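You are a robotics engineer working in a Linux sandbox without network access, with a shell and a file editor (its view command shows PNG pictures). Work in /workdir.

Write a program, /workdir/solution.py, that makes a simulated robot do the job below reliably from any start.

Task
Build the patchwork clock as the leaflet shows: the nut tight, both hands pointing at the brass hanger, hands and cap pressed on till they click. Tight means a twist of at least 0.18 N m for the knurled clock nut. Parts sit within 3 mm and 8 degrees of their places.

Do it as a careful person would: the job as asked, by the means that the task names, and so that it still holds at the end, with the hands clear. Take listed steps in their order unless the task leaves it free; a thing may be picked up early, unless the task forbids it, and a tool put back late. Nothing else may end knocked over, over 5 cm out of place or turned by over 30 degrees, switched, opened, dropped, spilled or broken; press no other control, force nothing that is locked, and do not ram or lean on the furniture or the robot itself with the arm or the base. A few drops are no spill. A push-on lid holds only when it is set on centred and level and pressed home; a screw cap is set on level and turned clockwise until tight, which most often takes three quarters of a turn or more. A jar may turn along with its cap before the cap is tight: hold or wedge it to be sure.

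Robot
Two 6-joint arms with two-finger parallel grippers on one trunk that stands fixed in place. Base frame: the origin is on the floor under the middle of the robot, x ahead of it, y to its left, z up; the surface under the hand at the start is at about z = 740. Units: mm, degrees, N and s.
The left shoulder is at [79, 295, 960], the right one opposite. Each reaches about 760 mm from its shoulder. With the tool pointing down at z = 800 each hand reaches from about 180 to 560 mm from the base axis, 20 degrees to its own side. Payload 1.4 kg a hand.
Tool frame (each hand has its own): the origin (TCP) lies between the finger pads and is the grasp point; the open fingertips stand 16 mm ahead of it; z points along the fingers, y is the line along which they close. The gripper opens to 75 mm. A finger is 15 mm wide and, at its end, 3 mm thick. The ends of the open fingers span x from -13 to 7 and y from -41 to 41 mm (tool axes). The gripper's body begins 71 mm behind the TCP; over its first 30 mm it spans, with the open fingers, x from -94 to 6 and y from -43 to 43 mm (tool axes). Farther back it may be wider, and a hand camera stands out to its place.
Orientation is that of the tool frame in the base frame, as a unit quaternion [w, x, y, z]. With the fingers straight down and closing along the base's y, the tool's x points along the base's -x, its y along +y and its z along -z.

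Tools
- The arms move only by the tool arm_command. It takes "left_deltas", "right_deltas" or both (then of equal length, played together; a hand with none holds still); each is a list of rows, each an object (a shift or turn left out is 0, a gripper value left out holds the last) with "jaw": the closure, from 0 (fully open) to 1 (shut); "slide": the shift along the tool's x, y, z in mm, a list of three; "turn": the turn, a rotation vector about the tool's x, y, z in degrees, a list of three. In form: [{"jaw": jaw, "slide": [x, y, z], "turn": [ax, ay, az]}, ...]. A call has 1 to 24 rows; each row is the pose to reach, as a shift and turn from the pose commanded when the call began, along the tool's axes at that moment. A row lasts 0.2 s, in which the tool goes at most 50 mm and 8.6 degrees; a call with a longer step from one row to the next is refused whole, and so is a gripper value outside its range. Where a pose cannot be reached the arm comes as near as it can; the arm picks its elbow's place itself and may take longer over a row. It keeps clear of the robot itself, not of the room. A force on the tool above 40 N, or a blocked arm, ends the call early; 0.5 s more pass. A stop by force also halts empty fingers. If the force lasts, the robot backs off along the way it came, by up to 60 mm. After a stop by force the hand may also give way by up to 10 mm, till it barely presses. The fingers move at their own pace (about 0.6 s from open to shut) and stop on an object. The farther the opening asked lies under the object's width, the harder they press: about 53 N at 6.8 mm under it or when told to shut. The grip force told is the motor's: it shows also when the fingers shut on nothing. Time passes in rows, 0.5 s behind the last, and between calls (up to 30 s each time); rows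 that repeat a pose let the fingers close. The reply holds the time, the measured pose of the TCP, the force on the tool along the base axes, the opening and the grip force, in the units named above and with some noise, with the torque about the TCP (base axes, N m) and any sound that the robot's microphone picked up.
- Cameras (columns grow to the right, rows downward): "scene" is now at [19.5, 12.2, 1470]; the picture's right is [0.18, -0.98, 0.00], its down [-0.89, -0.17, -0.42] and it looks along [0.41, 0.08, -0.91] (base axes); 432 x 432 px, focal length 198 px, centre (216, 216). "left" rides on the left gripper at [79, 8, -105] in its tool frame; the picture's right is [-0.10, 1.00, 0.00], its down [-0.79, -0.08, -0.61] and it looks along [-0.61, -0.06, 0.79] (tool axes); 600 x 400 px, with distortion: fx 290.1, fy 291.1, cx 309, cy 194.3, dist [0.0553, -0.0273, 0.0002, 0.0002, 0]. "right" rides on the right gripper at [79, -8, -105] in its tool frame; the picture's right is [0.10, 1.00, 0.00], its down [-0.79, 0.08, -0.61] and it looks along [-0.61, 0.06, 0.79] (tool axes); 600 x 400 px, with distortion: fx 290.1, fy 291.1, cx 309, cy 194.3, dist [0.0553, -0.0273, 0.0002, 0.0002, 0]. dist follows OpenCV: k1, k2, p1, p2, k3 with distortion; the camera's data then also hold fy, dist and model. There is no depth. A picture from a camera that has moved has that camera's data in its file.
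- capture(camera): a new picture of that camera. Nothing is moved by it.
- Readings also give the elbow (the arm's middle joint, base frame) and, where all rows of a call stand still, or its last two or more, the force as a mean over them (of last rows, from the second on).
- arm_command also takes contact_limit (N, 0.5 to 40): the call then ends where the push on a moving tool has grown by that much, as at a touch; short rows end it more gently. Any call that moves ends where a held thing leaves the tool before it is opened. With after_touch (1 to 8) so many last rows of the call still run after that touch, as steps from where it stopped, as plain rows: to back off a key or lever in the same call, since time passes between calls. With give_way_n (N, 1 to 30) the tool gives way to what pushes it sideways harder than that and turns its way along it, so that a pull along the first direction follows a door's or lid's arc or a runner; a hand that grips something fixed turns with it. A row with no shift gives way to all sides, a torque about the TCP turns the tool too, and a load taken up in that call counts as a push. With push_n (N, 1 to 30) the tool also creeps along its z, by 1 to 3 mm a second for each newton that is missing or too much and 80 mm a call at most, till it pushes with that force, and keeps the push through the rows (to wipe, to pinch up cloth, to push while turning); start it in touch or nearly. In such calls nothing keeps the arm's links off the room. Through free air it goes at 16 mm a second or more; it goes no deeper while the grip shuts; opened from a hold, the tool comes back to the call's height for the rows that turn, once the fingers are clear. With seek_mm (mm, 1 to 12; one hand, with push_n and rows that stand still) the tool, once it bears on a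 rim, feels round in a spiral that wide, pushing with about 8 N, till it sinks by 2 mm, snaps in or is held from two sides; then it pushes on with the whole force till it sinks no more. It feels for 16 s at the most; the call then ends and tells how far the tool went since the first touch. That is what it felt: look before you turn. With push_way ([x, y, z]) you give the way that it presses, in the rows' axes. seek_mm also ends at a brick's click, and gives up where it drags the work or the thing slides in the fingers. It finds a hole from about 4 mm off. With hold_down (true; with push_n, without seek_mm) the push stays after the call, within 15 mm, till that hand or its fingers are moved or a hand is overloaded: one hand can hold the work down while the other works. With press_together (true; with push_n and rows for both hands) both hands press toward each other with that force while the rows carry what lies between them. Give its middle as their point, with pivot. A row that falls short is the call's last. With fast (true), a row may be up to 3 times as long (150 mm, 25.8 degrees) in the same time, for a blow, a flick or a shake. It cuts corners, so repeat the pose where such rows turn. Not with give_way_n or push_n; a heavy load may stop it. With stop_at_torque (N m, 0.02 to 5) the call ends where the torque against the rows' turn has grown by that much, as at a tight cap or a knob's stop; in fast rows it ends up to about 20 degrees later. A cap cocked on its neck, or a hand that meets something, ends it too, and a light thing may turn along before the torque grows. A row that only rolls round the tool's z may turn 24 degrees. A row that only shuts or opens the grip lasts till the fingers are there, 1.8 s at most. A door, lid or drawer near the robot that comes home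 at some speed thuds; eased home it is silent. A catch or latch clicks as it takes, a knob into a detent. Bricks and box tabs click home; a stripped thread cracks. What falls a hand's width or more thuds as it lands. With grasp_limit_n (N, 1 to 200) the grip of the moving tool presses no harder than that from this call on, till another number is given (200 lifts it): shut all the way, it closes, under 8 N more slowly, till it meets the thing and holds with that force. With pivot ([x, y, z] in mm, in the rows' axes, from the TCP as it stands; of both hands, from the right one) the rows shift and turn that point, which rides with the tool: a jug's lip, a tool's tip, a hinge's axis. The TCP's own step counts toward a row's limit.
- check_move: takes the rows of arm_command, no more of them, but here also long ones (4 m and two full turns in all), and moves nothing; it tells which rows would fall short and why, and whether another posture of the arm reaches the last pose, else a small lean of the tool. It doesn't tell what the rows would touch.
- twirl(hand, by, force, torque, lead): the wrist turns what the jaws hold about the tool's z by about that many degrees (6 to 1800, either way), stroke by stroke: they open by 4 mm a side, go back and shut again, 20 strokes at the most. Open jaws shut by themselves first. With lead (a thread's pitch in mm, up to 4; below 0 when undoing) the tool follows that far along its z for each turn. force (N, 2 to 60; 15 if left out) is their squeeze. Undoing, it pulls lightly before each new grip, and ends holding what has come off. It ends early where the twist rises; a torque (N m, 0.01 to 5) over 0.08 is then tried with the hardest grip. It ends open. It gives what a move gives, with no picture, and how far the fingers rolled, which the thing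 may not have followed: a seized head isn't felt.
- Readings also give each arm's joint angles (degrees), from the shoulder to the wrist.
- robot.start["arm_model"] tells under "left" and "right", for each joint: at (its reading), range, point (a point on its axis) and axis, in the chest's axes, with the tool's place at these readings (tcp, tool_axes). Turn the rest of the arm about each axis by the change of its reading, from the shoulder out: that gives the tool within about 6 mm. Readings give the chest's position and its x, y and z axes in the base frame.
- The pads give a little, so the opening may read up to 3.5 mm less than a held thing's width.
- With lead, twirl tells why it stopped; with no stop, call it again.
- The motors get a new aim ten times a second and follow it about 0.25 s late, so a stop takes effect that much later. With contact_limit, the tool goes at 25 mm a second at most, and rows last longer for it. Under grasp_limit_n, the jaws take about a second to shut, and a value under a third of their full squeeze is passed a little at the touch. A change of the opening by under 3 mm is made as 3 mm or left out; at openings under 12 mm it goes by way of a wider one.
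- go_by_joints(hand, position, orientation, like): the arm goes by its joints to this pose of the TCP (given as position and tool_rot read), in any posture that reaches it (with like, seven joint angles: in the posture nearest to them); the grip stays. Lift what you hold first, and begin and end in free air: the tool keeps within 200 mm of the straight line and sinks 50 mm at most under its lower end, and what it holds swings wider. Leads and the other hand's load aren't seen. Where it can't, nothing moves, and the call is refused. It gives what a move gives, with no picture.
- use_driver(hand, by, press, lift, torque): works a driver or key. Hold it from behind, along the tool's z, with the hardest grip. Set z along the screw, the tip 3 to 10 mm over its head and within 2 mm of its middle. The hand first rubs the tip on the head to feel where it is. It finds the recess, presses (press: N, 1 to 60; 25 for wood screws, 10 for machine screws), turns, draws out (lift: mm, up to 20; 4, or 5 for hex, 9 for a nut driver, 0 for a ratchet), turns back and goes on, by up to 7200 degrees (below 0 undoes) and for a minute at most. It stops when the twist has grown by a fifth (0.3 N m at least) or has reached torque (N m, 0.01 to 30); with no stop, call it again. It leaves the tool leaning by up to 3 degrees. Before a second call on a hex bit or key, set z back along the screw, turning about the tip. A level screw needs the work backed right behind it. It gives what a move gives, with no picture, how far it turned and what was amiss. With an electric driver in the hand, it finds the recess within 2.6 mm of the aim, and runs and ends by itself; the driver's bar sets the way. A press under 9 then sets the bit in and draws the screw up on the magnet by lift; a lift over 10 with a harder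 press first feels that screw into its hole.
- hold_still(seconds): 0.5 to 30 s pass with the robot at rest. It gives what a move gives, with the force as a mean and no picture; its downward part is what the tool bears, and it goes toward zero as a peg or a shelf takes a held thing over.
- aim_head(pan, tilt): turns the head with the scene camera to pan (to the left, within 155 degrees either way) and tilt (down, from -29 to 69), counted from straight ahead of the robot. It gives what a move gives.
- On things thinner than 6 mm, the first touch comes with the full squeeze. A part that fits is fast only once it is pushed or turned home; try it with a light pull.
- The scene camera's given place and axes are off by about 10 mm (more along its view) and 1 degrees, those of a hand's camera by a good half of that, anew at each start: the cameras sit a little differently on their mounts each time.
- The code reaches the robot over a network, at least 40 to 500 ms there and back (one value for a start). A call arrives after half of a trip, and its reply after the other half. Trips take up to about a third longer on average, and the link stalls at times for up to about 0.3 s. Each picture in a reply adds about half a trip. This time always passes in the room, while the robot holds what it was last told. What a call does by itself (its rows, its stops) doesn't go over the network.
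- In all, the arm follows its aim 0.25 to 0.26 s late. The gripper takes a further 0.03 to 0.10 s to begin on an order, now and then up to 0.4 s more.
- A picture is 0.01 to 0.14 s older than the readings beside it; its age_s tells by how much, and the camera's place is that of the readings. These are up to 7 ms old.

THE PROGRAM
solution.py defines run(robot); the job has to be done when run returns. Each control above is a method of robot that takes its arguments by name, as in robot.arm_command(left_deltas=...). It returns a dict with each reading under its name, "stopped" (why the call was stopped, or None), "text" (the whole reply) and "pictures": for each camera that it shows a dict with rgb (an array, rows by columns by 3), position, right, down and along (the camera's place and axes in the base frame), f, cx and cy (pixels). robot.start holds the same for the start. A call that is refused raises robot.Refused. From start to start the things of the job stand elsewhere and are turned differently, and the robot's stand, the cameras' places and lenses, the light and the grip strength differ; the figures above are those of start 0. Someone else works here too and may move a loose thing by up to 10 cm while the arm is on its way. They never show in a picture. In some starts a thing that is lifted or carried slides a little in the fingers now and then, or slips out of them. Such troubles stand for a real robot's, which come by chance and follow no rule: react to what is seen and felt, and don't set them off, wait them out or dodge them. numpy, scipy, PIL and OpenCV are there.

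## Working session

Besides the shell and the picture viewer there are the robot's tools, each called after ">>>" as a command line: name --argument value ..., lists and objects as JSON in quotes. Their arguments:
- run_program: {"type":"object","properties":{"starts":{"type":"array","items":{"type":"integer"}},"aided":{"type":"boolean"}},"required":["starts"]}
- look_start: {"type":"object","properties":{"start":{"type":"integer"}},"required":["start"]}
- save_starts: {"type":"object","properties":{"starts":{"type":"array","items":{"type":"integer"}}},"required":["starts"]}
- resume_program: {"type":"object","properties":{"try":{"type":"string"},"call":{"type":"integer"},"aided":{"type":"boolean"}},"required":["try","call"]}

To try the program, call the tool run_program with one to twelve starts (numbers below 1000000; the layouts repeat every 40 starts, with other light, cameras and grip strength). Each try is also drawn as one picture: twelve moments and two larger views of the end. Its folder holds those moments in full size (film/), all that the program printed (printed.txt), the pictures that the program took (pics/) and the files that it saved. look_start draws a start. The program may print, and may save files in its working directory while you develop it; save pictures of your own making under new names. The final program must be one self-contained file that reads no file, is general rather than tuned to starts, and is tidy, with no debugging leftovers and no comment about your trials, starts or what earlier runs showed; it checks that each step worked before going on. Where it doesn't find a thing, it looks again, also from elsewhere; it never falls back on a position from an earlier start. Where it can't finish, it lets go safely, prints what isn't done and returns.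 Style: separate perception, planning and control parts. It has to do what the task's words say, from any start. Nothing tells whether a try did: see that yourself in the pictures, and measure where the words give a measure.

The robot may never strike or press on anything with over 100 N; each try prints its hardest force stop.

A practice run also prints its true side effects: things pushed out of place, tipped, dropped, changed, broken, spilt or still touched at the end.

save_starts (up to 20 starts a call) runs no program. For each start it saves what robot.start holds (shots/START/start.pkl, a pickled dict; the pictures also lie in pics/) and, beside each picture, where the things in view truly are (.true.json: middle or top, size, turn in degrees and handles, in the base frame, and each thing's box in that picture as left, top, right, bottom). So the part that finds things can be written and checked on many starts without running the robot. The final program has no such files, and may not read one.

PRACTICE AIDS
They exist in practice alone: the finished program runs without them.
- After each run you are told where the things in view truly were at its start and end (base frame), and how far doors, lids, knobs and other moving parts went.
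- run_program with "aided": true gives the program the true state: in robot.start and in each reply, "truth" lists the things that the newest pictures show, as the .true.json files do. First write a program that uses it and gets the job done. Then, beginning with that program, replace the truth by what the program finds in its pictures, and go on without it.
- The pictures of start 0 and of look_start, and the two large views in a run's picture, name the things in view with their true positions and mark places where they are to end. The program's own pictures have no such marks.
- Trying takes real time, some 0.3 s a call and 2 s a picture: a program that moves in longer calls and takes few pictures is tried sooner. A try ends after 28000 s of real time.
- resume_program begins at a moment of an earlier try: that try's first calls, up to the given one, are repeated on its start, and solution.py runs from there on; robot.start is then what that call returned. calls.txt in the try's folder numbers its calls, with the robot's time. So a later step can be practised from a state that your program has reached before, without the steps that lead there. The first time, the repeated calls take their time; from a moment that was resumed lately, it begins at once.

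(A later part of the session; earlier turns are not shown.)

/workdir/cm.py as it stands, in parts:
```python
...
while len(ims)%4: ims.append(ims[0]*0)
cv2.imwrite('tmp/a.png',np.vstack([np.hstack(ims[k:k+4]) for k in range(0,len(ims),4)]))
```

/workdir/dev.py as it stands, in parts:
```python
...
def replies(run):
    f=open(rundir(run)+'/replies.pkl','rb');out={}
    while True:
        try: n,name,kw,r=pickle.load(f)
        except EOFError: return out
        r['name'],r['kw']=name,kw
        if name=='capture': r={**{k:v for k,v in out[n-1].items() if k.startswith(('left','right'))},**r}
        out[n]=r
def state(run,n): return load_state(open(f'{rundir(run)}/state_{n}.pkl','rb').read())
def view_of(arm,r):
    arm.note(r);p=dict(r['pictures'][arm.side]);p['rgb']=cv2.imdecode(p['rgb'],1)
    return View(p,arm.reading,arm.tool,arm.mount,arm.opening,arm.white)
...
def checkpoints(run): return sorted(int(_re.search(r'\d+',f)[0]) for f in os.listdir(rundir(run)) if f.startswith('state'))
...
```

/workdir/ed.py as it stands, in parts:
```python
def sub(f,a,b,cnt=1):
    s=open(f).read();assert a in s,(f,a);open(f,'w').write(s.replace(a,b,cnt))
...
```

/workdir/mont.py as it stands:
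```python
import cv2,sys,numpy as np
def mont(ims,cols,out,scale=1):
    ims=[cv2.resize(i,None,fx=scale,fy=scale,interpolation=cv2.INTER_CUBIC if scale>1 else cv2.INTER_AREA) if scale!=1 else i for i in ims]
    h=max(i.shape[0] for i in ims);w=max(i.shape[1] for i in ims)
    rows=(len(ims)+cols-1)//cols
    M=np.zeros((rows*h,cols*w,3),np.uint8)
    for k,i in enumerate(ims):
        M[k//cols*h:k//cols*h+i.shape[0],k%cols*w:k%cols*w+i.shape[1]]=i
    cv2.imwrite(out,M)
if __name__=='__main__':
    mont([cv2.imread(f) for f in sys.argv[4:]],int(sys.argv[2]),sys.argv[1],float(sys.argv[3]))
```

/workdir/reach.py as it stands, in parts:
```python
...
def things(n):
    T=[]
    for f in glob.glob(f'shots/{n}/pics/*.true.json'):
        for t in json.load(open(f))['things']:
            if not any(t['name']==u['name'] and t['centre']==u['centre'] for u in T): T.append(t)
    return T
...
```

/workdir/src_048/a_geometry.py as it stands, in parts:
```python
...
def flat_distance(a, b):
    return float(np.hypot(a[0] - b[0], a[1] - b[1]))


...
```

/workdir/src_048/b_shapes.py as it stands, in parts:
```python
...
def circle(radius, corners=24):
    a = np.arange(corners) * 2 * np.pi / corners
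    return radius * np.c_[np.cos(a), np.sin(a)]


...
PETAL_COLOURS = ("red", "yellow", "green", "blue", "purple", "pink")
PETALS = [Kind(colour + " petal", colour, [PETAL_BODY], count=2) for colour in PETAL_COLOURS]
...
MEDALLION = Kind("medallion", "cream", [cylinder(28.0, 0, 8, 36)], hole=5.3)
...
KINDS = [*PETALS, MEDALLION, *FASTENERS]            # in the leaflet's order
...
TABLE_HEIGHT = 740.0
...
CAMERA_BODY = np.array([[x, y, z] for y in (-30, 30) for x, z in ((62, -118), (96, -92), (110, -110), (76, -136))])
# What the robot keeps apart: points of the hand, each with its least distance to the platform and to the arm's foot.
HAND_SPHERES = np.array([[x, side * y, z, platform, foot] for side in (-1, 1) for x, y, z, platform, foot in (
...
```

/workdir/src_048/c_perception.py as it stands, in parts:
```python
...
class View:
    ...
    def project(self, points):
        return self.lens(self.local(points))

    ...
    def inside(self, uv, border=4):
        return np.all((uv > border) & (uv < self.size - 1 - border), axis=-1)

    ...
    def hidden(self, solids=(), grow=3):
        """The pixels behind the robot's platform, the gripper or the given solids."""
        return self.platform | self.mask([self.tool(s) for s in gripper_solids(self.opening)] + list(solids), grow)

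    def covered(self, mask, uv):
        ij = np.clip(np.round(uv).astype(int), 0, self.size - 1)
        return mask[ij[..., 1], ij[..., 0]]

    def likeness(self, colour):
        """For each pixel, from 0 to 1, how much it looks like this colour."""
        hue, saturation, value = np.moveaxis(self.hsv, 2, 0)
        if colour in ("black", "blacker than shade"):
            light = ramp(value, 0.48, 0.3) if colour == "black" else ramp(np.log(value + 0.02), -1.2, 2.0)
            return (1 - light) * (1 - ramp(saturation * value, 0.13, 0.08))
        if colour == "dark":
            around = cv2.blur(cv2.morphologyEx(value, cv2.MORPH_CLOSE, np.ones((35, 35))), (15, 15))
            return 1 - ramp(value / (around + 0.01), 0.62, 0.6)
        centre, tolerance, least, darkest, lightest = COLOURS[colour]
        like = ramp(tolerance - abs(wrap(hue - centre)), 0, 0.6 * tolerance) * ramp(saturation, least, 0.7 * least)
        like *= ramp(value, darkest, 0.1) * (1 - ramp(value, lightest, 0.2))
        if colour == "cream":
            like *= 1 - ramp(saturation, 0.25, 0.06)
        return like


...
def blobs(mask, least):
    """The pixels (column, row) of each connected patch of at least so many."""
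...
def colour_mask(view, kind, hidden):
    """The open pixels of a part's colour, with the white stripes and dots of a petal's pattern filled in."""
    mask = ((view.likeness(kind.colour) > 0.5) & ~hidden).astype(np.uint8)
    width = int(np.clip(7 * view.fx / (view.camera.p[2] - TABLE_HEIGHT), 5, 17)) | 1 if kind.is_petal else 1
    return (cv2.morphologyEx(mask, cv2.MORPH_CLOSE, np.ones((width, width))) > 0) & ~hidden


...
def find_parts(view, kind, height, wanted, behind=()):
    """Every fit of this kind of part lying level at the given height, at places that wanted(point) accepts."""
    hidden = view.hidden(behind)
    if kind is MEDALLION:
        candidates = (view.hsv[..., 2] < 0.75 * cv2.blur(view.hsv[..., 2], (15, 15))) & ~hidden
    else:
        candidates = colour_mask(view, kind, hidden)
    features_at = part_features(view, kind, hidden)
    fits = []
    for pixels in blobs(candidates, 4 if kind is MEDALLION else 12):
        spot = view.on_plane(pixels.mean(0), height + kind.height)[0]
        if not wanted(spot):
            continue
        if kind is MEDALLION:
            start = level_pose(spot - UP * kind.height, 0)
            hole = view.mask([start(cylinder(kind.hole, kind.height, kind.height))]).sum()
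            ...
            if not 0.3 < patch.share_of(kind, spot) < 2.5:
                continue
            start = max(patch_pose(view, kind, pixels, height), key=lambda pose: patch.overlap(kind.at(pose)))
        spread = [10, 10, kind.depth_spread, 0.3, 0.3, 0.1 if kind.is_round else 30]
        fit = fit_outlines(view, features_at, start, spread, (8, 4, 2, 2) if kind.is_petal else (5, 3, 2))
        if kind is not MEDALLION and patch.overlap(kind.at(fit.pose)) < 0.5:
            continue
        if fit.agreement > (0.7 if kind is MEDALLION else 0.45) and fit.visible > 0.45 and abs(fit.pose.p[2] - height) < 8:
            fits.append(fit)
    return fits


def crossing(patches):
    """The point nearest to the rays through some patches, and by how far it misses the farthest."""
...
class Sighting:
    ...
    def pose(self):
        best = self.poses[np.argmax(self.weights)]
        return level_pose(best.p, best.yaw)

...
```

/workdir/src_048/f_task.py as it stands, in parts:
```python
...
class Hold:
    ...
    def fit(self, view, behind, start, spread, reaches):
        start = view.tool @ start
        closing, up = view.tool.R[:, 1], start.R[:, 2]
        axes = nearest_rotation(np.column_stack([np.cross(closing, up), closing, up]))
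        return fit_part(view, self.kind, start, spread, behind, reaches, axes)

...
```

```bash
cd /workdir && W=200 ./lg 050_start29 "part |offsets|SWEEP|SEARCH|INSPECT|UNCOVER|STRAYS|CHECKPOINT|TROUBLE|CALIB|LOOK" 0 200 | head -60; cat > t29.py <<'E'
from dev import *
run='050_start29';R=replies(run);b=state(run,checkpoints(run)[0]);arm=b.arms[1]
K=[k for k in KINDS if k.is_hand]
ims=[]
for n,r in R.items():
    if n<100 and r['name']=='capture' and 'right' in r['pictures']:
        v=view_of(arm,r);u=v.project(np.array([201,-307,743.]))
        if not v.inside(u): continue
        print(n,u,'hidden',v.covered(v.hidden(),u),'platform',v.covered(v.platform,u),[(k.name,f.pose.p,round(f.agreement,2),round(f.visible,2)) for k in K for f in find_parts(v,k,TABLE_HEIGHT,lambda p:flat_distance(p,[201,-307])<60)])
        im=v.raw[...,::-1].copy();im[v.hidden()]=im[v.hidden()]//2+np.array([0,0,100],np.uint8);m=colour_mask(v,K[0],v.hidden());im[m]=(0,255,0)
        cv2.circle(im,tuple(u.astype(int)),30,(255,0,0));ims.append(im)
mont(ims,3,'tmp/a.png')
E
python t29.py
```

```text
[4 9s] SWEEP
[24 53s] SWEEP
[80 198s] CALIBRATE True
[80 198s] LOOK_AROUND
[87 242s] LOOK_AROUND
[96 266s] LOOK_AROUND
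[104 288s] offsets [[-0.65, 0.76, -0.22, 1.52, 1.85, 0.83], [0.23, 0.8 , 0.17, 0.12, 0.22, 1.37]] plate [409.61 38.03 763.5 ] -170.42655796874612
[104 288s] part yellow petal [ 484.03 -131.79 740. ] 73
[104 288s] part purple petal [ 311.57 -124.67 740. ] 157
[104 288s] part purple petal [209.19 95.23 740. ] 129
[104 288s] part nut [442.86 294.75 740. ] 0
[104 288s] part green petal [ 269.11 -235.81 740. ] -90
[104 288s] part cap [ 516.42 -354.15 740. ] 0
[104 288s] part red petal [265.71 336.39 740. ] 7
[104 288s] part red petal [ 600.46 -272.68 740. ] -135
[104 288s] part blue petal [ 427.66 -340.78 740. ] -18
[104 288s] part medallion [548.13 231.38 740. ] 0
[104 288s] part blue petal [458.06 409.28 740. ] 153
[104 288s] part pink petal [334.97 235.36 740. ] 24
[104 288s] part green petal [233.37 413.86 740. ] -175
[104 288s] part yellow petal [318.55 424.22 740. ] 74
[104 288s] part minute hand [ 301.78 -416.35 740. ] 104
[104 288s] part pink petal [ 372.58 -265.52 740. ] 90
[104 288s] SEARCH
[104 288s] INSPECT
[104 288s] LOOK_AROUND
[110 306s] STRAYS hour hand []
[110 306s] LOOK_AROUND
[120 336s] SWEEP
[142 384s] STRAYS hour hand []
[142 384s] SWEEP
[164 455s] STRAYS hour hand []
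[164 455s] SWEEP
[186 512s] LOOK_AROUND
[192 529s] STRAYS hour hand []
[192 529s] SWEEP
32 [487.28 237.12] hidden False platform False []
34 [573.58 178.75] hidden False platform False [('hour hand', array([ 195.12, -290.91,  740.  ]), 0.97, 0.71)]
38 [369.69  82.84] hidden False platform False []
44 [108.4 314.4] hidden True platform False []
83 [288.99  88.46] hidden False platform False []
85 [281.2  101.43] hidden False platform False []
87 [143.83  90.98] hidden False platform False []
```

View /workdir/tmp/a.png

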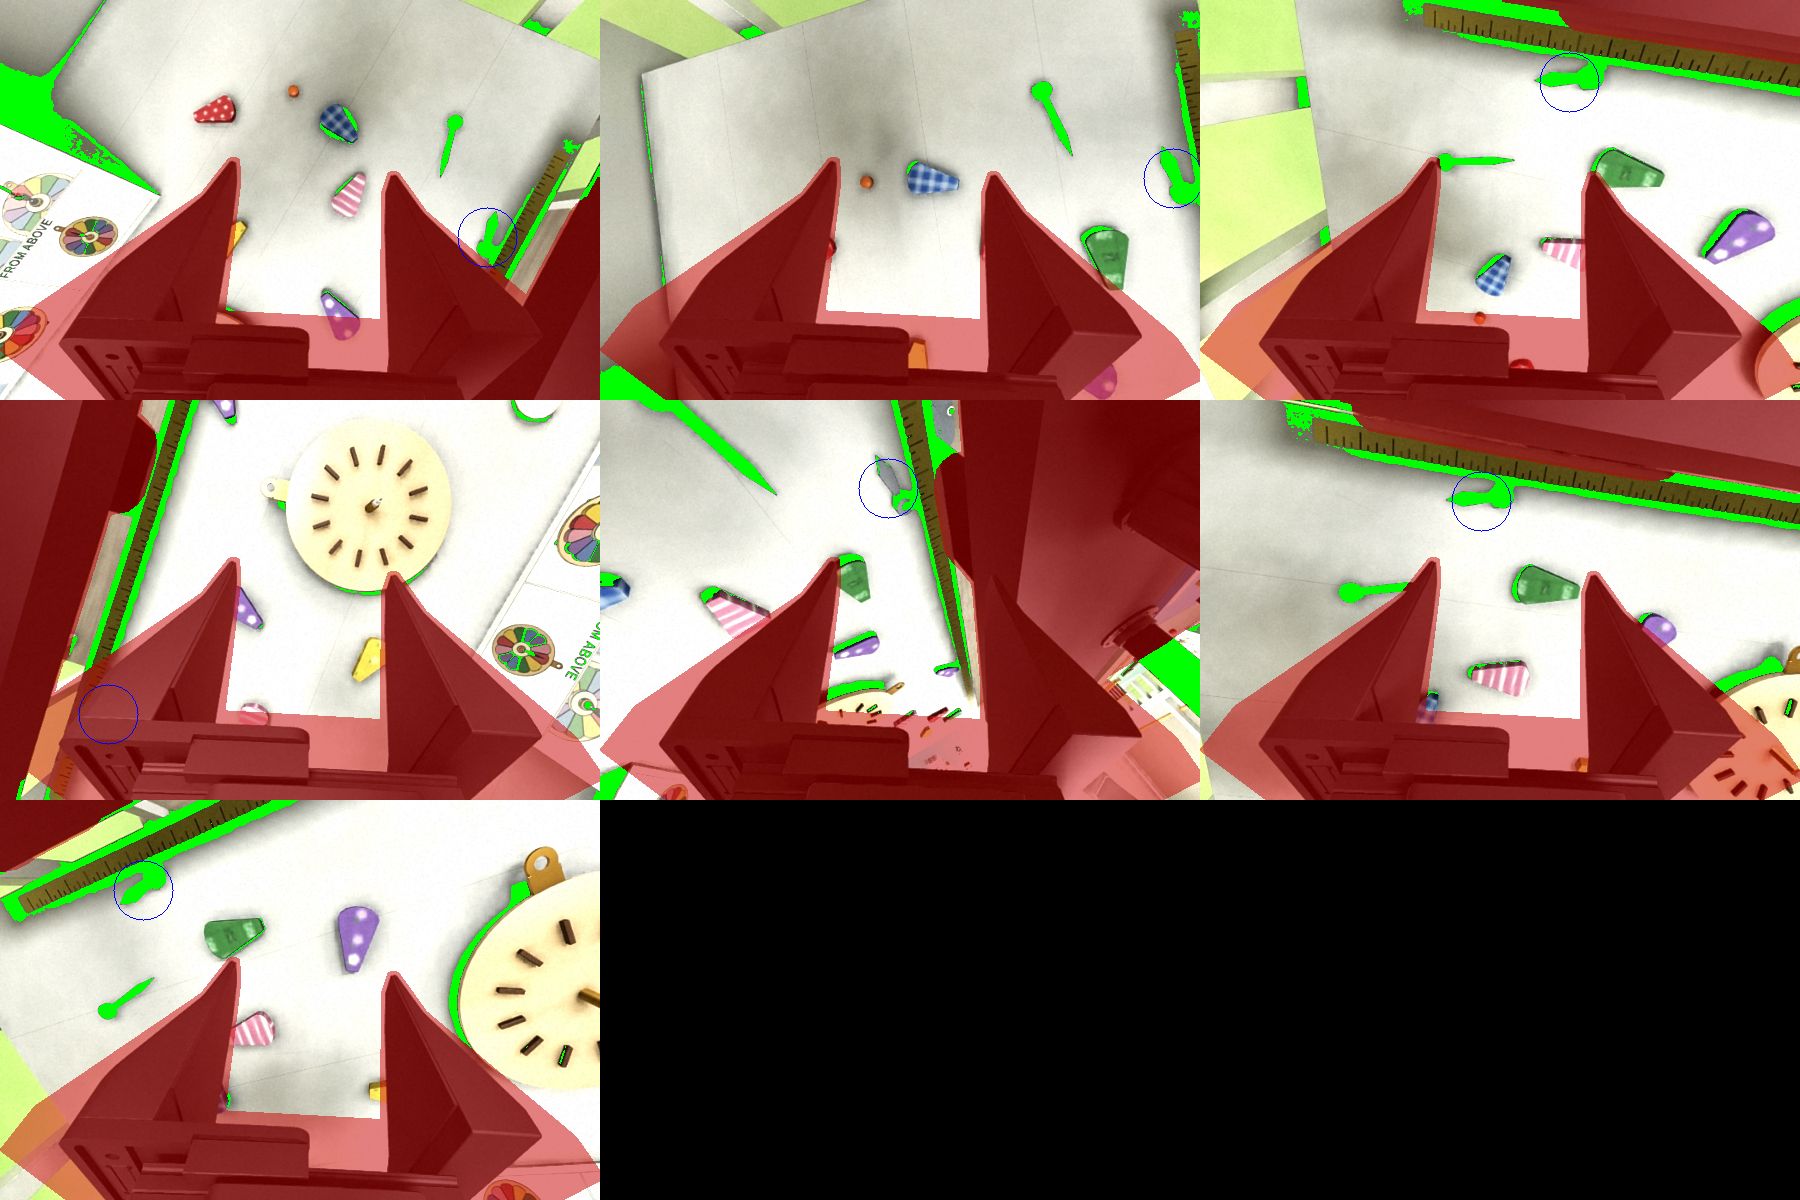

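```bash
cd /workdir && cat > t29b.py <<'E'
from dev import *
run='050_start29';R=replies(run);b=state(run,checkpoints(run)[0]);arm=b.arms[1]
ims=[]
for n in (32,34,38,83,85,87):
    v=view_of(arm,R[n]);u=v.project(np.array([201,-307,743.])).astype(int)
    x,y=np.clip(u[0]-50,0,500),np.clip(u[1]-50,0,300)
    c=lambda im:cv2.resize(np.ascontiguousarray(im[y:y+100,x:x+100]),None,fx=3,fy=3,interpolation=cv2.INTER_NEAREST)
    L=v.likeness('blacker than shade')
    ims+=[c(v.raw[...,::-1])]+[c(np.dstack([(m*255).astype(np.uint8)]*3)) for m in (v.likeness('black')>.5,L>.4,L>.5,L>.65,L>.8)]
mont(ims,6,'tmp/a.png')
E
python t29b.py; grep -n "colour_mask\|blobs(" src/*.py
```

```text
src/c_perception.py:423:def blobs(mask, least):
src/c_perception.py:473:def colour_mask(view, kind, hidden):
src/c_perception.py:484:        for pixels in blobs(colour_mask(view, PETALS[PETAL_COLOURS.index("yellow")], view.hidden()), 100):
src/c_perception.py:502:        candidates = colour_mask(view, kind, hidden)
src/c_perception.py:505:    for pixels in blobs(candidates, 4 if kind is MEDALLION else 12):
src/c_perception.py:600:        patches.append([Patch(view, pixels, hidden) for pixels in blobs(colour_mask(view, kind, hidden), 12)])
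```

View /workdir/tmp/a.png

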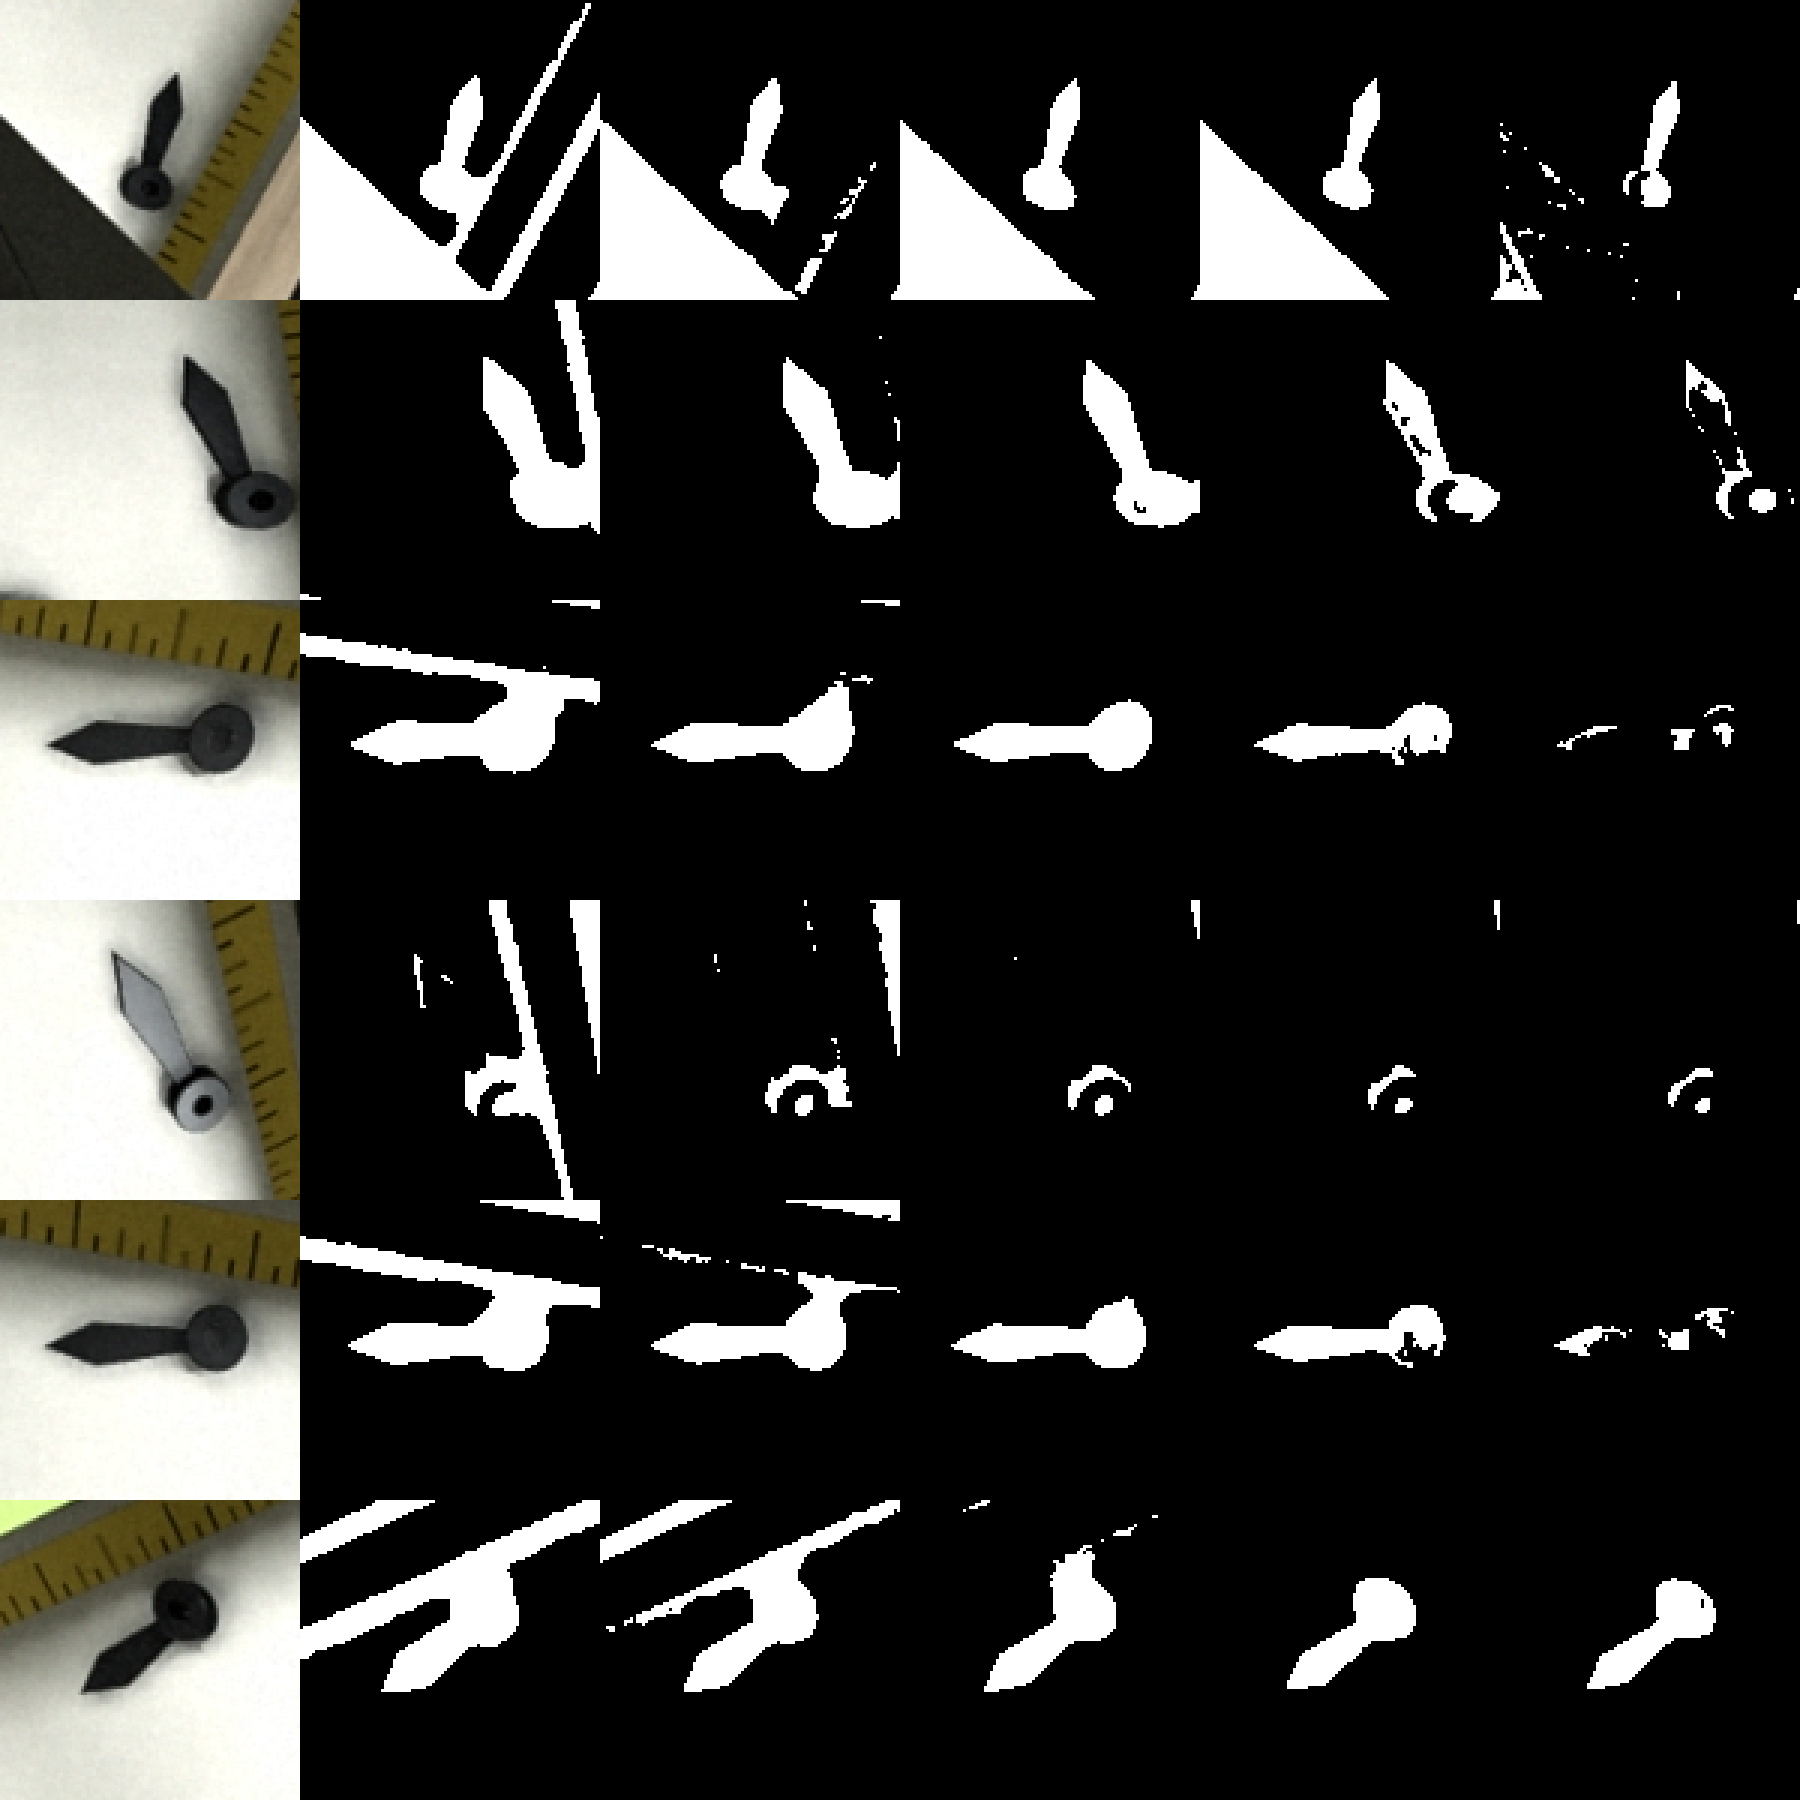

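```bash
cd /workdir && ls tmp/stock_*.pkl | wc -l; time python tstock.py > tmp/stock_before.txt; cat ed.py; python - <<'E'
from ed import *
sub(C,'''def colour_mask(view, kind, hidden):
    """The open pixels of a part's colour, with the white stripes and dots of a petal's pattern filled in."""
    mask = ((view.likeness(kind.colour) > 0.5) & ~hidden).astype(np.uint8)
    width = int(np.clip(7 * view.fx / (view.camera.p[2] - TABLE_HEIGHT), 5, 17)) | 1 if kind.is_petal else 1
    return (cv2.morphologyEx(mask, cv2.MORPH_CLOSE, np.ones((width, width))) > 0) & ~hidden
''','''def colour_blobs(view, kind, hidden, least=12):
    """The open patches of a part's colour, with the white stripes and dots of a petal's pattern filled in.

    Black is taken at several depths, since a shadow may join a clock hand to other dark things.
    """
    masks = [view.likeness(kind.colour) > 0.5]
    masks += [view.likeness("blacker than shade") > depth for depth in (0.5, 0.65) if kind.is_hand]
    width = int(np.clip(7 * view.fx / (view.camera.p[2] - TABLE_HEIGHT), 5, 17)) | 1 if kind.is_petal else 1
    for mask in masks:
        filled_in = cv2.morphologyEx((mask & ~hidden).astype(np.uint8), cv2.MORPH_CLOSE, np.ones((width, width)))
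        yield from blobs((filled_in > 0) & ~hidden, least)
''')
sub(C,'''blobs(colour_mask(view, PETALS[PETAL_COLOURS.index("yellow")], view.hidden()), 100)''','''colour_blobs(view, PETALS[PETAL_COLOURS.index("yellow")], view.hidden(), 100)''')
sub(C,'''        candidates = (view.hsv[..., 2] < 0.75 * cv2.blur(view.hsv[..., 2], (15, 15))) & ~hidden
    else:
        candidates = colour_mask(view, kind, hidden)
''','''        candidates = blobs((view.hsv[..., 2] < 0.75 * cv2.blur(view.hsv[..., 2], (15, 15))) & ~hidden, 4)
    else:
        candidates = colour_blobs(view, kind, hidden)
''')
sub(C,'''    for pixels in blobs(candidates, 4 if kind is MEDALLION else 12):''','''    for pixels in candidates:''')
sub(C,'''            fits.append(fit)
    return fits

''','''            fits.append(fit)
    fits.sort(key=lambda fit: -fit.points * fit.agreement)
    return [fit for rank, fit in enumerate(fits) if all(flat_distance(fit.pose.p, f.pose.p) > 15 for f in fits[:rank])]

''')
sub(C,'''for pixels in blobs(colour_mask(view, kind, hidden), 12)])''','''for pixels in colour_blobs(view, kind, hidden)])''')
E
time python tstock.py > tmp/stock_after.txt; diff <(cut -c1-250 tmp/stock_before.txt | sed 's/tape ([^)]*)//') <(cut -c1-250 tmp/stock_after.txt| sed 's/tape ([^)]*)//')
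```

```text
24
def sub(f,a,b,cnt=1):
    s=open(f).read();assert a in s,(f,a);open(f,'w').write(s.replace(a,b,cnt))
def between(f,a,b,new):
    s=open(f).read();i=s.index(a);j=s.index(b,i) if b else len(s);open(f,'w').write(s[:i]+new+s[j:])
A,B,C,D,E,F=['/workdir/src/'+n for n in ('a_geometry.py','b_shapes.py','c_perception.py','d_planning.py','e_control.py','f_task.py')]
Still running in the background as job /tmp/bash_jobs.1000/741e2c05c60a (pid 18340).
real	5m8.935s
user	9m45.317s
sys	0m1.583s
```

```bash
cd /workdir && W=170 ./lg 050_start26 "PLAN|TROUBLE|FELT|CHECKPOINT" 480 770; cat src/b_shapes.py | sed -n 1,140p
```

```text
[493 1083s] CHECKPOINT 493 fit_petal
[509 1117s] FELT True [ 0.92 -0.26 -5.05] TRUE [-0.4 -0.3 1. ] -0 tilt 2
[514 1125s] CHECKPOINT 514 plan pink petal
[514 1125s] PLAN (pink petal, right, lean, 20, exact, True, cramp 0, from, [ 388.18, -161.94, 740. ], to, [330.6 , -3.73, 763.5 ], seat, q, [ 20., 31., 30., 13., 11., -32
[528 1156s] CHECKPOINT 528 fit_petal
[549 1200s] FELT False [ 0.03 -0.3 -2.47] TRUE [0.2 0.1 3. ] 2 tilt 2
[571 1243s] FELT False [ 0.46 -0.19 -2.62] TRUE [-0.6 0.6 3. ] 1 tilt 2
[578 1255s] FELT False [0.48 2.03 7.11] TRUE [-2.4 -3.1 12. ] 1 tilt 2
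[600 1298s] FELT False [ 0.38 0.11 -1.95] TRUE [-0.6 0.6 3. ] 2 tilt 1
[602 1303s] TROUBLE in fit_petal the pink petal does not go onto its rib
[629 1373s] CHECKPOINT 629 plan pink petal
[629 1373s] PLAN (pink petal, right, lean, 35, exact, True, cramp 0, from, [ 384.15, -163.99, 740. ], to, [326.91, -3.98, 763.5 ], seat, q, [ 15., 26., 45., -7., 23., -36
[641 1399s] CHECKPOINT 641 fit_petal
[652 1425s] FELT True [ 0.1 -2.18 -6.11] TRUE [ 0.2 -0. 0. ] 0 tilt 0
[657 1432s] CHECKPOINT 657 plan pink petal
[657 1432s] PLAN (pink petal, left, lean, 30, exact, True, cramp 0, from, [513.51, 469.94, 740. ], to, [419.25, 53.6 , 763.5 ], seat, q, [ 23., 45., 7., 12., -12., 23.], 
[676 1472s] CHECKPOINT 676 fit_petal
[689 1502s] FELT True [-0.66 -0.73 -4.5 ] TRUE [-0.9 0.2 1. ] -0 tilt 3
[725 1588s] CHECKPOINT 725 plan medallion
[725 1588s] PLAN (medallion, left, lean, 5, exact, True, cramp 0, from, [455.33, 222.6 , 740. ], to, [354.44, 39.1 , 775.5 ], seat, q, [-15., 45., 5., 39., -5., 75.], [-4
[740 1622s] CHECKPOINT 740 fit_on_shaft
[760 1661s] CHECKPOINT 760 plan nut
[760 1661s] PLAN (nut, left, lean, 5, exact, True, cramp 0, from, [490.07, 347.65, 740. ], to, [357.39, 39.46, 783.5 ], seat, q, [ 10., 50., -5., 45., 5., -80.], [-42., 4


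# ======================================================================== the kit and the gripper


def prism(outline, bottom, top):
    outline = np.asarray(outline, float)
    return np.vstack([np.c_[outline, np.full(len(outline), float(z))] for z in (bottom, top)])


def mirrored(half):
    return list(half) + [(x, -y) for x, y in reversed(half) if y]


def circle(radius, corners=24):
    a = np.arange(corners) * 2 * np.pi / corners
    return radius * np.c_[np.cos(a), np.sin(a)]


def cylinder(radius, bottom, top, corners=24):
    return prism(circle(radius, corners), bottom, top)


class Kind:
    """A sort of part, as convex solids. Its frame lies in its underside, x toward a wide end or a point."""

    def __init__(self, name, colour, solids, hole=0.0, count=1):
        self.name, self.colour, self.solids, self.hole, self.count = name, colour, solids, hole, count
        points = np.vstack(solids)
        self.height = float(points[:, 2].max())
        self.radius = float(np.hypot(points[:, 0], points[:, 1]).max())
        self.is_petal, self.is_hand = name.endswith("petal"), name.endswith("hand")
        self.is_round = not (self.is_petal or self.is_hand)
        self.depth_spread = 1.5 if self.is_petal else 0.1       # only a large outline tells how far away it is
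        self.middle = np.array([0.35 * self.radius if self.is_hand else 4.0 * self.is_petal, 0, self.height / 2])
        centre, self.footprint = cv2.minEnclosingCircle(points[:, :2].astype(np.float32))
        self.centre = np.array([*centre, 0.0])

    def overturned(self, pose):
        """The pose with the same outline and the other side up."""
        return pose @ Pose(UP * (10.5 if self.is_petal else self.height), rot_x(180))

    def at(self, pose):
        return [pose(solid) for solid in self.solids]

    def centred(self, pose):
        """The pose, shifted so that the part's footprint lies around the place of its origin."""
        return pose.shifted(-pose.R @ self.centre * [1, 1, 0])


PETAL_OUTLINE = np.array(mirrored([(-29.45, 5.8), (18.7, 18.65), (23.4, 16.9), (27.2, 11.7), (29.45, 3.8)]))
PETAL_BODY = np.vstack([prism(PETAL_OUTLINE, 0, 10.5), prism(0.4 * PETAL_OUTLINE, 11.5, 12)])
PETAL_COLOURS = ("red", "yellow", "green", "blue", "purple", "pink")
PETALS = [Kind(colour + " petal", colour, [PETAL_BODY], count=2) for colour in PETAL_COLOURS]
HUB = cylinder(9.0, 0, 6.2)
MEDALLION = Kind("medallion", "cream", [cylinder(28.0, 0, 8, 36)], hole=5.3)
NUT = Kind("nut", "brass", [cylinder(12.6, 0, 8)], hole=5.2)
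HOUR_HAND = Kind("hour hand", "black", [HUB, prism(mirrored([(7, 3.05), (35, 6), (50, 0)]), 0.6, 2)], hole=3.55)
MINUTE_HAND = Kind("minute hand", "black", [HUB, prism(mirrored([(7, 3.0), (53.3, 4), (76, 0)]), 0.6, 2)], hole=2.55)
CAP = Kind("cap", "orange", [np.vstack([cylinder(7.3, 0, 8), cylinder(3.6, 9.2, 9.5, 12)])], hole=1.5)
FASTENERS = [NUT, HOUR_HAND, MINUTE_HAND, CAP]
KINDS = [*PETALS, MEDALLION, *FASTENERS]            # in the leaflet's order

# The plate's frame lies in its face, at the shaft, with x toward the hanger.
TABLE_HEIGHT = 740.0
FACE_HEIGHT = TABLE_HEIGHT + 23.5
PLATE_RADIUS = 94.0
PLATE_DISC = np.vstack([cylinder(PLATE_RADIUS, -6.8, -0.9, 96), cylinder(PLATE_RADIUS - 0.9, -7.7, 0, 96)])
HANGER = prism(mirrored([(90, 11), (113, 11), (118.5, 9.5), (122.5, 5.5), (124, 0)]), -5.5, -2.5)
RIB_HEIGHT = 5.4
RIBS = [prism(mirrored([(47.45, 2), (66.8, 2)]), 0, RIB_HEIGHT) @ rot_z(-30 * hour).T for hour in range(12)]
PETAL_SEATS = [level_pose(rot_z(-30 * hour)[:, 0] * 53.5, -30 * hour) for hour in range(12)]
SHAFT_STEPS = [(1.2, 50.5), (2.25, 45.5), (3.25, 37.5), (4.9, 28.7)]        # the radius and the top of each
SHAFT = [cylinder(radius, 0, top, 12) for radius, top in SHAFT_STEPS]
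SHAFT_HEIGHT = SHAFT_STEPS[0][1]
SEATS = {kind: PETAL_SEATS[hour::6] for hour, kind in enumerate(PETALS)}
SEATS.update({kind: [Pose([0, 0, height])] for kind, height in (
    (MEDALLION, 12.0), (NUT, 20.0), (HOUR_HAND, 30.0), (MINUTE_HAND, 38.0), (CAP, 46.0))})
TAPE = [prism([(-12, y), (12, y), (12, y + 40), (-12, y + 40)], 0, 0.5) for y in range(-800, 800, 40)]
FREE_DROPS = {MEDALLION: 12.0, NUT: 24.7, HOUR_HAND: 31.5, MINUTE_HAND: 40.0, CAP: 47.0}   # how low each goes by itself

# One finger in tool axes, y counted from its pad: the edges that the hand camera sees, and its bulk.
FINGER_EDGES = np.array([[5.64, 17.05, -34.5], [5.61, 12.05, -22.5], [5.45, 7.67, -11.6], [5.44, 2.73, 15.86],
                         [4.54, 0.34, 16.03], [-5.62, 0.28, 15.94], [-18.41, 0.25, 1.66], [-28.4, 0.92, -9.5],
                         [-49.51, 2.18, -34.5]])
FINGER_SOLIDS = [np.array([[5.5, 0, 16], [5.5, 2.8, 16], [-5.6, 0, 16], [-5.6, 2.8, 16],
                           [5.5, 0, -11.6], [5.5, 7.7, -11.6], [-30, 0, -11.6], [-30, 7.7, -11.6]]),
                 np.array([[5.5, 0, -11.6], [5.5, 7.7, -11.6], [-30, 0, -11.6], [-30, 7.7, -11.6],
                           [6, 0, -72], [6, 34, -62], [6, 34, -72], [-82, 0, -72], [-82, 24, -72]])]
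PAD_OUTLINE = np.array([[5.5, 0, -11.6], [5.5, 0, 16], [-5.6, 0, 16], [-30, 0, -11.6]])
PALM = prism(mirrored([(-94, 48), (10, 48)]), -100, -63)
CAMERA_BODY = np.array([[x, y, z] for y in (-30, 30) for x, z in ((62, -118), (96, -92), (110, -110), (76, -136))])
# What the robot keeps apart: points of the hand, each with its least distance to the platform and to the arm's foot.
HAND_SPHERES = np.array([[x, side * y, z, platform, foot] for side in (-1, 1) for x, y, z, platform, foot in (
    (95, 12, -122, 15, 62), (-6, 34, 0, 25, 64), (-1, 53, -54, 19, 81), (-85, 50, -59, 22, 84), (-42, 16, -65, 57, 116))])
KEEP_OUT_MIDDLE, KEEP_OUT_HALF_SIZE = np.array([0, 0, 823.5]), np.array([157, 427, 30.5])
PLATFORM_FRONT, PLATFORM_END, PLATFORM_HEIGHTS = 167.0, 420.0, (793.5, 854.0)      # the black slab under the arms
FINGERTIP = np.array([0.0, 0.0, 16.0])
FULL_OPENING = 75.0


def finger_points(points, opening):
    """The given points of a finger, for both fingers, in tool axes."""
    return [(points + [0, opening / 2, 0]) * [1, side, 1] for side in (-1, 1)]


def gripper_solids(opening):
    return [PALM] + [solid for piece in FINGER_SOLIDS for solid in finger_points(piece, opening)]


def filled(solid, steps):
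    """Points on the straight lines between all corners of a convex solid."""
    a, b = np.triu_indices(len(solid), 1)
    points = np.linspace(solid[a], solid[b], steps).reshape(-1, 3)
    return np.unique(np.round(points / 1.5), axis=0) * 1.5


HAND_CORNERS = np.vstack([CAMERA_BODY, *gripper_solids(FULL_OPENING)])
FINGER_CLOUD = np.vstack([FINGER_SOLIDS[0], filled(FINGER_SOLIDS[0], 7), filled(FINGER_SOLIDS[1], 7)])
BODY_CLOUD = np.vstack([filled(PALM, 5), filled(CAMERA_BODY, 4)])


def gripper_cloud(opening):
    return np.vstack([BODY_CLOUD, *finger_points(FINGER_CLOUD, opening)])
```

```bash
cd /workdir && W=190 ./lg 050_start26 "on seat|FELT|FEEL|STROKE|wiggle|hold|corrected|sink|squeeze" 514 602
```

```text
[525 1151s] squeeze 58.1
[526 1151s] hold [ 0.04 0.95 -1.06] rv[ 0.92 -0.24 0.57] ag 0.73 w 58.1
[530 1161s] hold [ 0.15 0.86 -1.07] rv[ 0.79 -0.57 1.39] ag 0.84 w 58.1
[530 1161s] on seat [ 4.01 5.54 22.7 ] rv[-0.52 1.23 -0.87] TRUE [ 3.3 5.2 23. ] 1 tilt 1
[532 1166s] sink left 4.10 [5.2 0.38 5.45] rv[-0.01 -0.07 0.25]
[532 1166s] FEEL pink petal mouth z 5.4 depth 5.4
[533 1169s] wiggle moved [ 0.12 -0.35 -0.44] F [-1.7 -1.1 8.7]
[534 1169s] hold [ 0.13 0.64 -1.52] rv[ 0.8 -0.82 0.51] ag 0.84 w 58.1
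[534 1169s] on seat [5.34 0.37 6.42] rv[0.16 0.09 1.36] TRUE [ 4.7 -0.3 6. ] 2 tilt 2
[534 1169s] corrected 0.00
[534 1169s] STROKE from [-4.39 -3.07 1.02] to [1.7 1.06] handy [-0.74 0.67]
[536 1175s] wiggle moved [-2.5 -1.83 -3.39] F [-2.9 -2.4 5.4]
[537 1175s] hold [ 0.2 0.67 -1.56] rv[ 0.99 -1.16 1.11] ag 0.88 w 58.1
[537 1175s] on seat [0.41 0.32 3.13] rv[0.15 1.31 0.63] TRUE [0.2 0.1 3. ] 2 tilt 1
[537 1175s] STROKE from [-0.18 -0.52 -2.36] to [-0.21 1.99] handy [-0.73 0.68]
[539 1182s] wiggle moved [ 0.34 -1.42 -0.79] F [0.8 0.1 8.1]
[540 1182s] hold [ 0.16 0.73 -1.56] rv[ 0.75 -1.12 1.18] ag 0.85 w 58.1
[540 1182s] on seat [0.28 0.15 2.95] rv[0.46 1.34 0.58] TRUE [0.2 0.1 3. ] 2 tilt 1
[540 1182s] STROKE from [-0.14 -0.3 -2.54] to [-0.48 1.94] handy [-0.73 0.68]
[542 1188s] wiggle moved [ 0.86 -1.72 -0.87] F [-2. -2.1 8.2]
[543 1188s] hold [ 0.25 0.68 -1.56] rv[ 0.8 -1.18 1.16] ag 0.84 w 58.1
[543 1188s] on seat [0.15 0.29 2.96] rv[0.71 1.49 0.74] TRUE [0.2 0.1 3. ] 2 tilt 2
[543 1188s] STROKE from [ 0.04 -0.36 -2.54] to [-0.75 1.85] handy [-0.73 0.68]
[545 1194s] wiggle moved [ 0.78 -1.68 -0.59] F [-2.6 -1.9 7.6]
[546 1194s] hold [ 0.14 0.73 -1.56] rv[ 0.72 -1.12 1.13] ag 0.82 w 58.1
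[546 1194s] on seat [0.26 0.26 2.98] rv[0.82 1.43 0.82] TRUE [0.2 0.1 3. ] 2 tilt 2
[546 1194s] STROKE from [-0.06 -0.4 -2.51] to [-0.48 1.94] handy [-0.73 0.68]
[548 1200s] wiggle moved [ 0.59 -1.64 -0.94] F [-2.5 -2.6 7.3]
[549 1200s] hold [ 0.21 0.73 -1.55] rv[ 0.64 -1.11 1.13] ag 0.80 w 58.1
[549 1200s] on seat [0.12 0.22 3.02] rv[1.04 1.48 0.85] TRUE [0.2 0.1 3. ] 2 tilt 2
[549 1200s] FELT False [ 0.03 -0.3 -2.47] TRUE [0.2 0.1 3. ] 2 tilt 2
[552 1205s] hold [ 0.68 0.53 -1.51] rv[ 1.17 -0.9 0.79] ag 0.80 w 58.1
[552 1205s] on seat [ 2.49 1.06 12.77] rv[0.6 0.58 1.12] TRUE [ 3. 0.8 13. ] 2 tilt 2
[554 1210s] sink left 3.61 [3.82 0.45 4.96] rv[ 0.34 -0.37 0.14]
[554 1210s] FEEL pink petal mouth z 5.4 depth 5.4
[555 1213s] wiggle moved [-0. 0.02 -0.45] F [-1.8 -0.2 8.6]
[556 1213s] hold [ 0.19 0.68 -1.56] rv[ 0.88 -1.21 1.06] ag 0.93 w 58.1
[556 1213s] on seat [ 3.77 -0.61 6.36] rv[ 0.64 0.17 -0.07] TRUE [ 3.3 -0.6 6. ] 1 tilt 2
[556 1213s] corrected 0.00
[556 1213s] STROKE from [-3.57 -1.36 0.95] to [1.7 1.06] handy [-0.74 0.68]
[558 1219s] wiggle moved [-1.39 -0.34 -0.47] F [-0.8 -0.8 8.7]
[559 1219s] hold [ 0.26 1.12 -1.47] rv[ 0.63 -1.07 1.23] ag 0.84 w 58.1
[559 1219s] on seat [-4.9 -0.15 6.34] rv[ 0.86 1.79 -0.59] TRUE [-5.6 0.1 6. ] 1 tilt 2
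[559 1219s] STROKE from [4.15 2.61 0.82] to [-1.96 -0.42] handy [-0.73 0.68]
[561 1225s] wiggle moved [ 3.02 2.72 -2.97] F [-1.9 -1.4 5.4]
[562 1225s] hold [ 0.14 0.78 -1.61] rv[ 1.05 -1.41 1.62] ag 0.84 w 58.1
[562 1225s] on seat [-0.25 0.52 3.34] rv[ 0.66 1.06 -0.89] TRUE [-0.6 0.6 3. ] 1 tilt 2
[562 1225s] STROKE from [ 0.45 -0.27 -2.13] to [-1.23 1.58] handy [-0.73 0.68]
[564 1231s] wiggle moved [ 1.22 -1.82 -0.98] F [-4.6 -3. 7.3]
[565 1231s] hold [ 0.14 0.73 -1.61] rv[ 1.17 -1.43 1.57] ag 0.84 w 58.1
[565 1231s] on seat [-0.36 0.45 2.98] rv[ 0.68 1.13 -0.78] TRUE [-1.2 -0.3 3. ] 1 tilt 2
[565 1231s] STROKE from [ 0.51 -0.17 -2.49] to [-1.23 1.58] handy [-0.73 0.68]
[567 1237s] wiggle moved [ 1.4 -1.35 -0.65] F [-3.8 -2.3 8.1]
[568 1237s] hold [ 0.18 0.8 -1.61] rv[ 0.93 -1.51 1.72] ag 0.82 w 58.1
[568 1237s] on seat [-0.37 0.43 2.92] rv[ 1.24 1.22 -0.87] TRUE [-1.2 -0.3 3. ] 1 tilt 2
[568 1237s] STROKE from [ 0.51 -0.14 -2.56] to [-1.23 1.58] handy [-0.73 0.68]
[570 1243s] wiggle moved [ 1.01 -1.16 -0.49] F [-1.6 -1.9 7.8]
[571 1243s] hold [ 0.11 0.79 -1.62] rv[ 1.06 -1.49 1.64] ag 0.84 w 58.1
[571 1243s] on seat [-0.3 0.44 2.86] rv[ 1.37 1.25 -0.8 ] TRUE [-0.6 0.6 3. ] 1 tilt 2
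[571 1243s] FELT False [ 0.46 -0.19 -2.62] TRUE [-0.6 0.6 3. ] 1 tilt 2
[574 1248s] hold [ 0.49 0.48 -1.62] rv[ 1.73 -1.24 1.27] ag 0.86 w 58.1
[574 1248s] on seat [ 1.19 0.88 12.97] rv[ 0.82 0.23 -0.57] TRUE [ 0.6 -0.2 13. ] -0 tilt 3
[576 1252s] sink left 9.70 [-1.84 -0.07 11.16] rv[0.03 0.79 0.06]
[576 1252s] FEEL pink petal mouth z 5.4 depth 5.4
[577 1255s] wiggle moved [-0.73 0.43 -0.11] F [-0.7 -0.6 7.3]
[578 1255s] hold [ 0.37 0.52 -1.58] rv[ 1.99 -1.24 1.5 ] ag 0.88 w 58.1
[578 1255s] on seat [-1.43 -1.52 12.58] rv[-0.29 0.95 0.08] TRUE [-2.4 -3.1 12. ] 1 tilt 2
[578 1255s] FELT False [0.48 2.03 7.11] TRUE [-2.4 -3.1 12. ] 1 tilt 2
[581 1260s] hold [ 0.42 0.26 -1.64] rv[ 0.84 -0.9 1.87] ag 0.87 w 58.1
[581 1260s] on seat [-0.4 -1.04 24.34] rv[ 0.94 0.22 -0.32] TRUE [-1. -2.8 24. ] 1 tilt 2
[583 1265s] sink left 3.89 [3.78 0.14 5.27] rv[ 0.45 -0.01 -0.06]
[583 1265s] FEEL pink petal mouth z 5.4 depth 5.4
[584 1268s] wiggle moved [ 0.04 -0.15 -0.39] F [-1.9 -0.7 8.1]
[585 1268s] hold [ 0.25 0.72 -1.59] rv[ 1.44 -1.2 1.18] ag 0.92 w 58.1
[585 1268s] on seat [ 3.92 -0.82 6.34] rv[-0.09 0.44 0.8 ] TRUE [ 3.2 -1.8 6. ] 2 tilt 1
[585 1268s] corrected 0.00
[585 1268s] STROKE from [-3.78 -1.3 0.92] to [1.34 1.49] handy [-0.74 0.68]
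[587 1274s] wiggle moved [-1.32 -0.55 -0.33] F [-2.3 -1.7 7.4]
[588 1274s] hold [-0.01 1.01 -1.58] rv[ 1.15 -1.3 1.54] ag 0.83 w 58.1
[588 1274s] on seat [-3.82 -0.2 6.47] rv[0.07 2.17 0.15] TRUE [-4.4 -0.7 6. ] 1 tilt 1
[588 1274s] STROKE from [3.22 2.08 0.93] to [-1.96 0.42] handy [-0.73 0.68]
[590 1280s] wiggle moved [ 3.06 2.64 -2.78] F [-1.3 -1.4 6.1]
[591 1280s] hold [ 0.11 0.86 -1.64] rv[ 1.4 -1.38 1.33] ag 0.86 w 58.1
[591 1280s] on seat [-0.27 0. 3.56] rv[-0.03 1.34 0.44] TRUE [-0.6 0.6 3. ] 2 tilt 1
[591 1280s] STROKE from [ 0.25 0.11 -1.93] to [-1.23 1.58] handy [-0.73 0.68]
[593 1287s] wiggle moved [ 1.2 -1.24 -0.77] F [-0.8 -2.1 7.4]
[594 1287s] hold [ 0.12 0.88 -1.64] rv[ 1.47 -1.36 1.27] ag 0.84 w 58.1
[594 1287s] on seat [-0.28 0.02 3.53] rv[-0.02 1.32 0.55] TRUE [-0.6 0.6 3. ] 2 tilt 1
[594 1287s] STROKE from [ 0.27 0.09 -1.96] to [-1.23 1.58] handy [-0.73 0.68]
[596 1293s] wiggle moved [ 1.38 -1.05 -0.59] F [-1.1 -1.3 7.5]
[597 1293s] hold [ 0.08 0.83 -1.64] rv[ 1.56 -1.38 1.36] ag 0.86 w 58.1
[597 1293s] on seat [-0.25 0.1 3.56] rv[-0.03 1.33 0.48] TRUE [-0.6 0.6 3. ] 2 tilt 1
[597 1293s] STROKE from [ 0.29 0.01 -1.93] to [-1.23 1.58] handy [-0.73 0.68]
[599 1298s] wiggle moved [ 1.17 -1.2 -0.83] F [-0.1 -1.6 7.6]
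[600 1298s] hold [ 0.22 0.87 -1.63] rv[ 1.22 -1.36 1.39] ag 0.86 w 58.1
[600 1298s] on seat [-0.38 0.06 3.54] rv[0.49 1.36 0.54] TRUE [-0.6 0.6 3. ] 2 tilt 1
[600 1298s] FELT False [ 0.38 0.11 -1.95] TRUE [-0.6 0.6 3. ] 2 tilt 1
```

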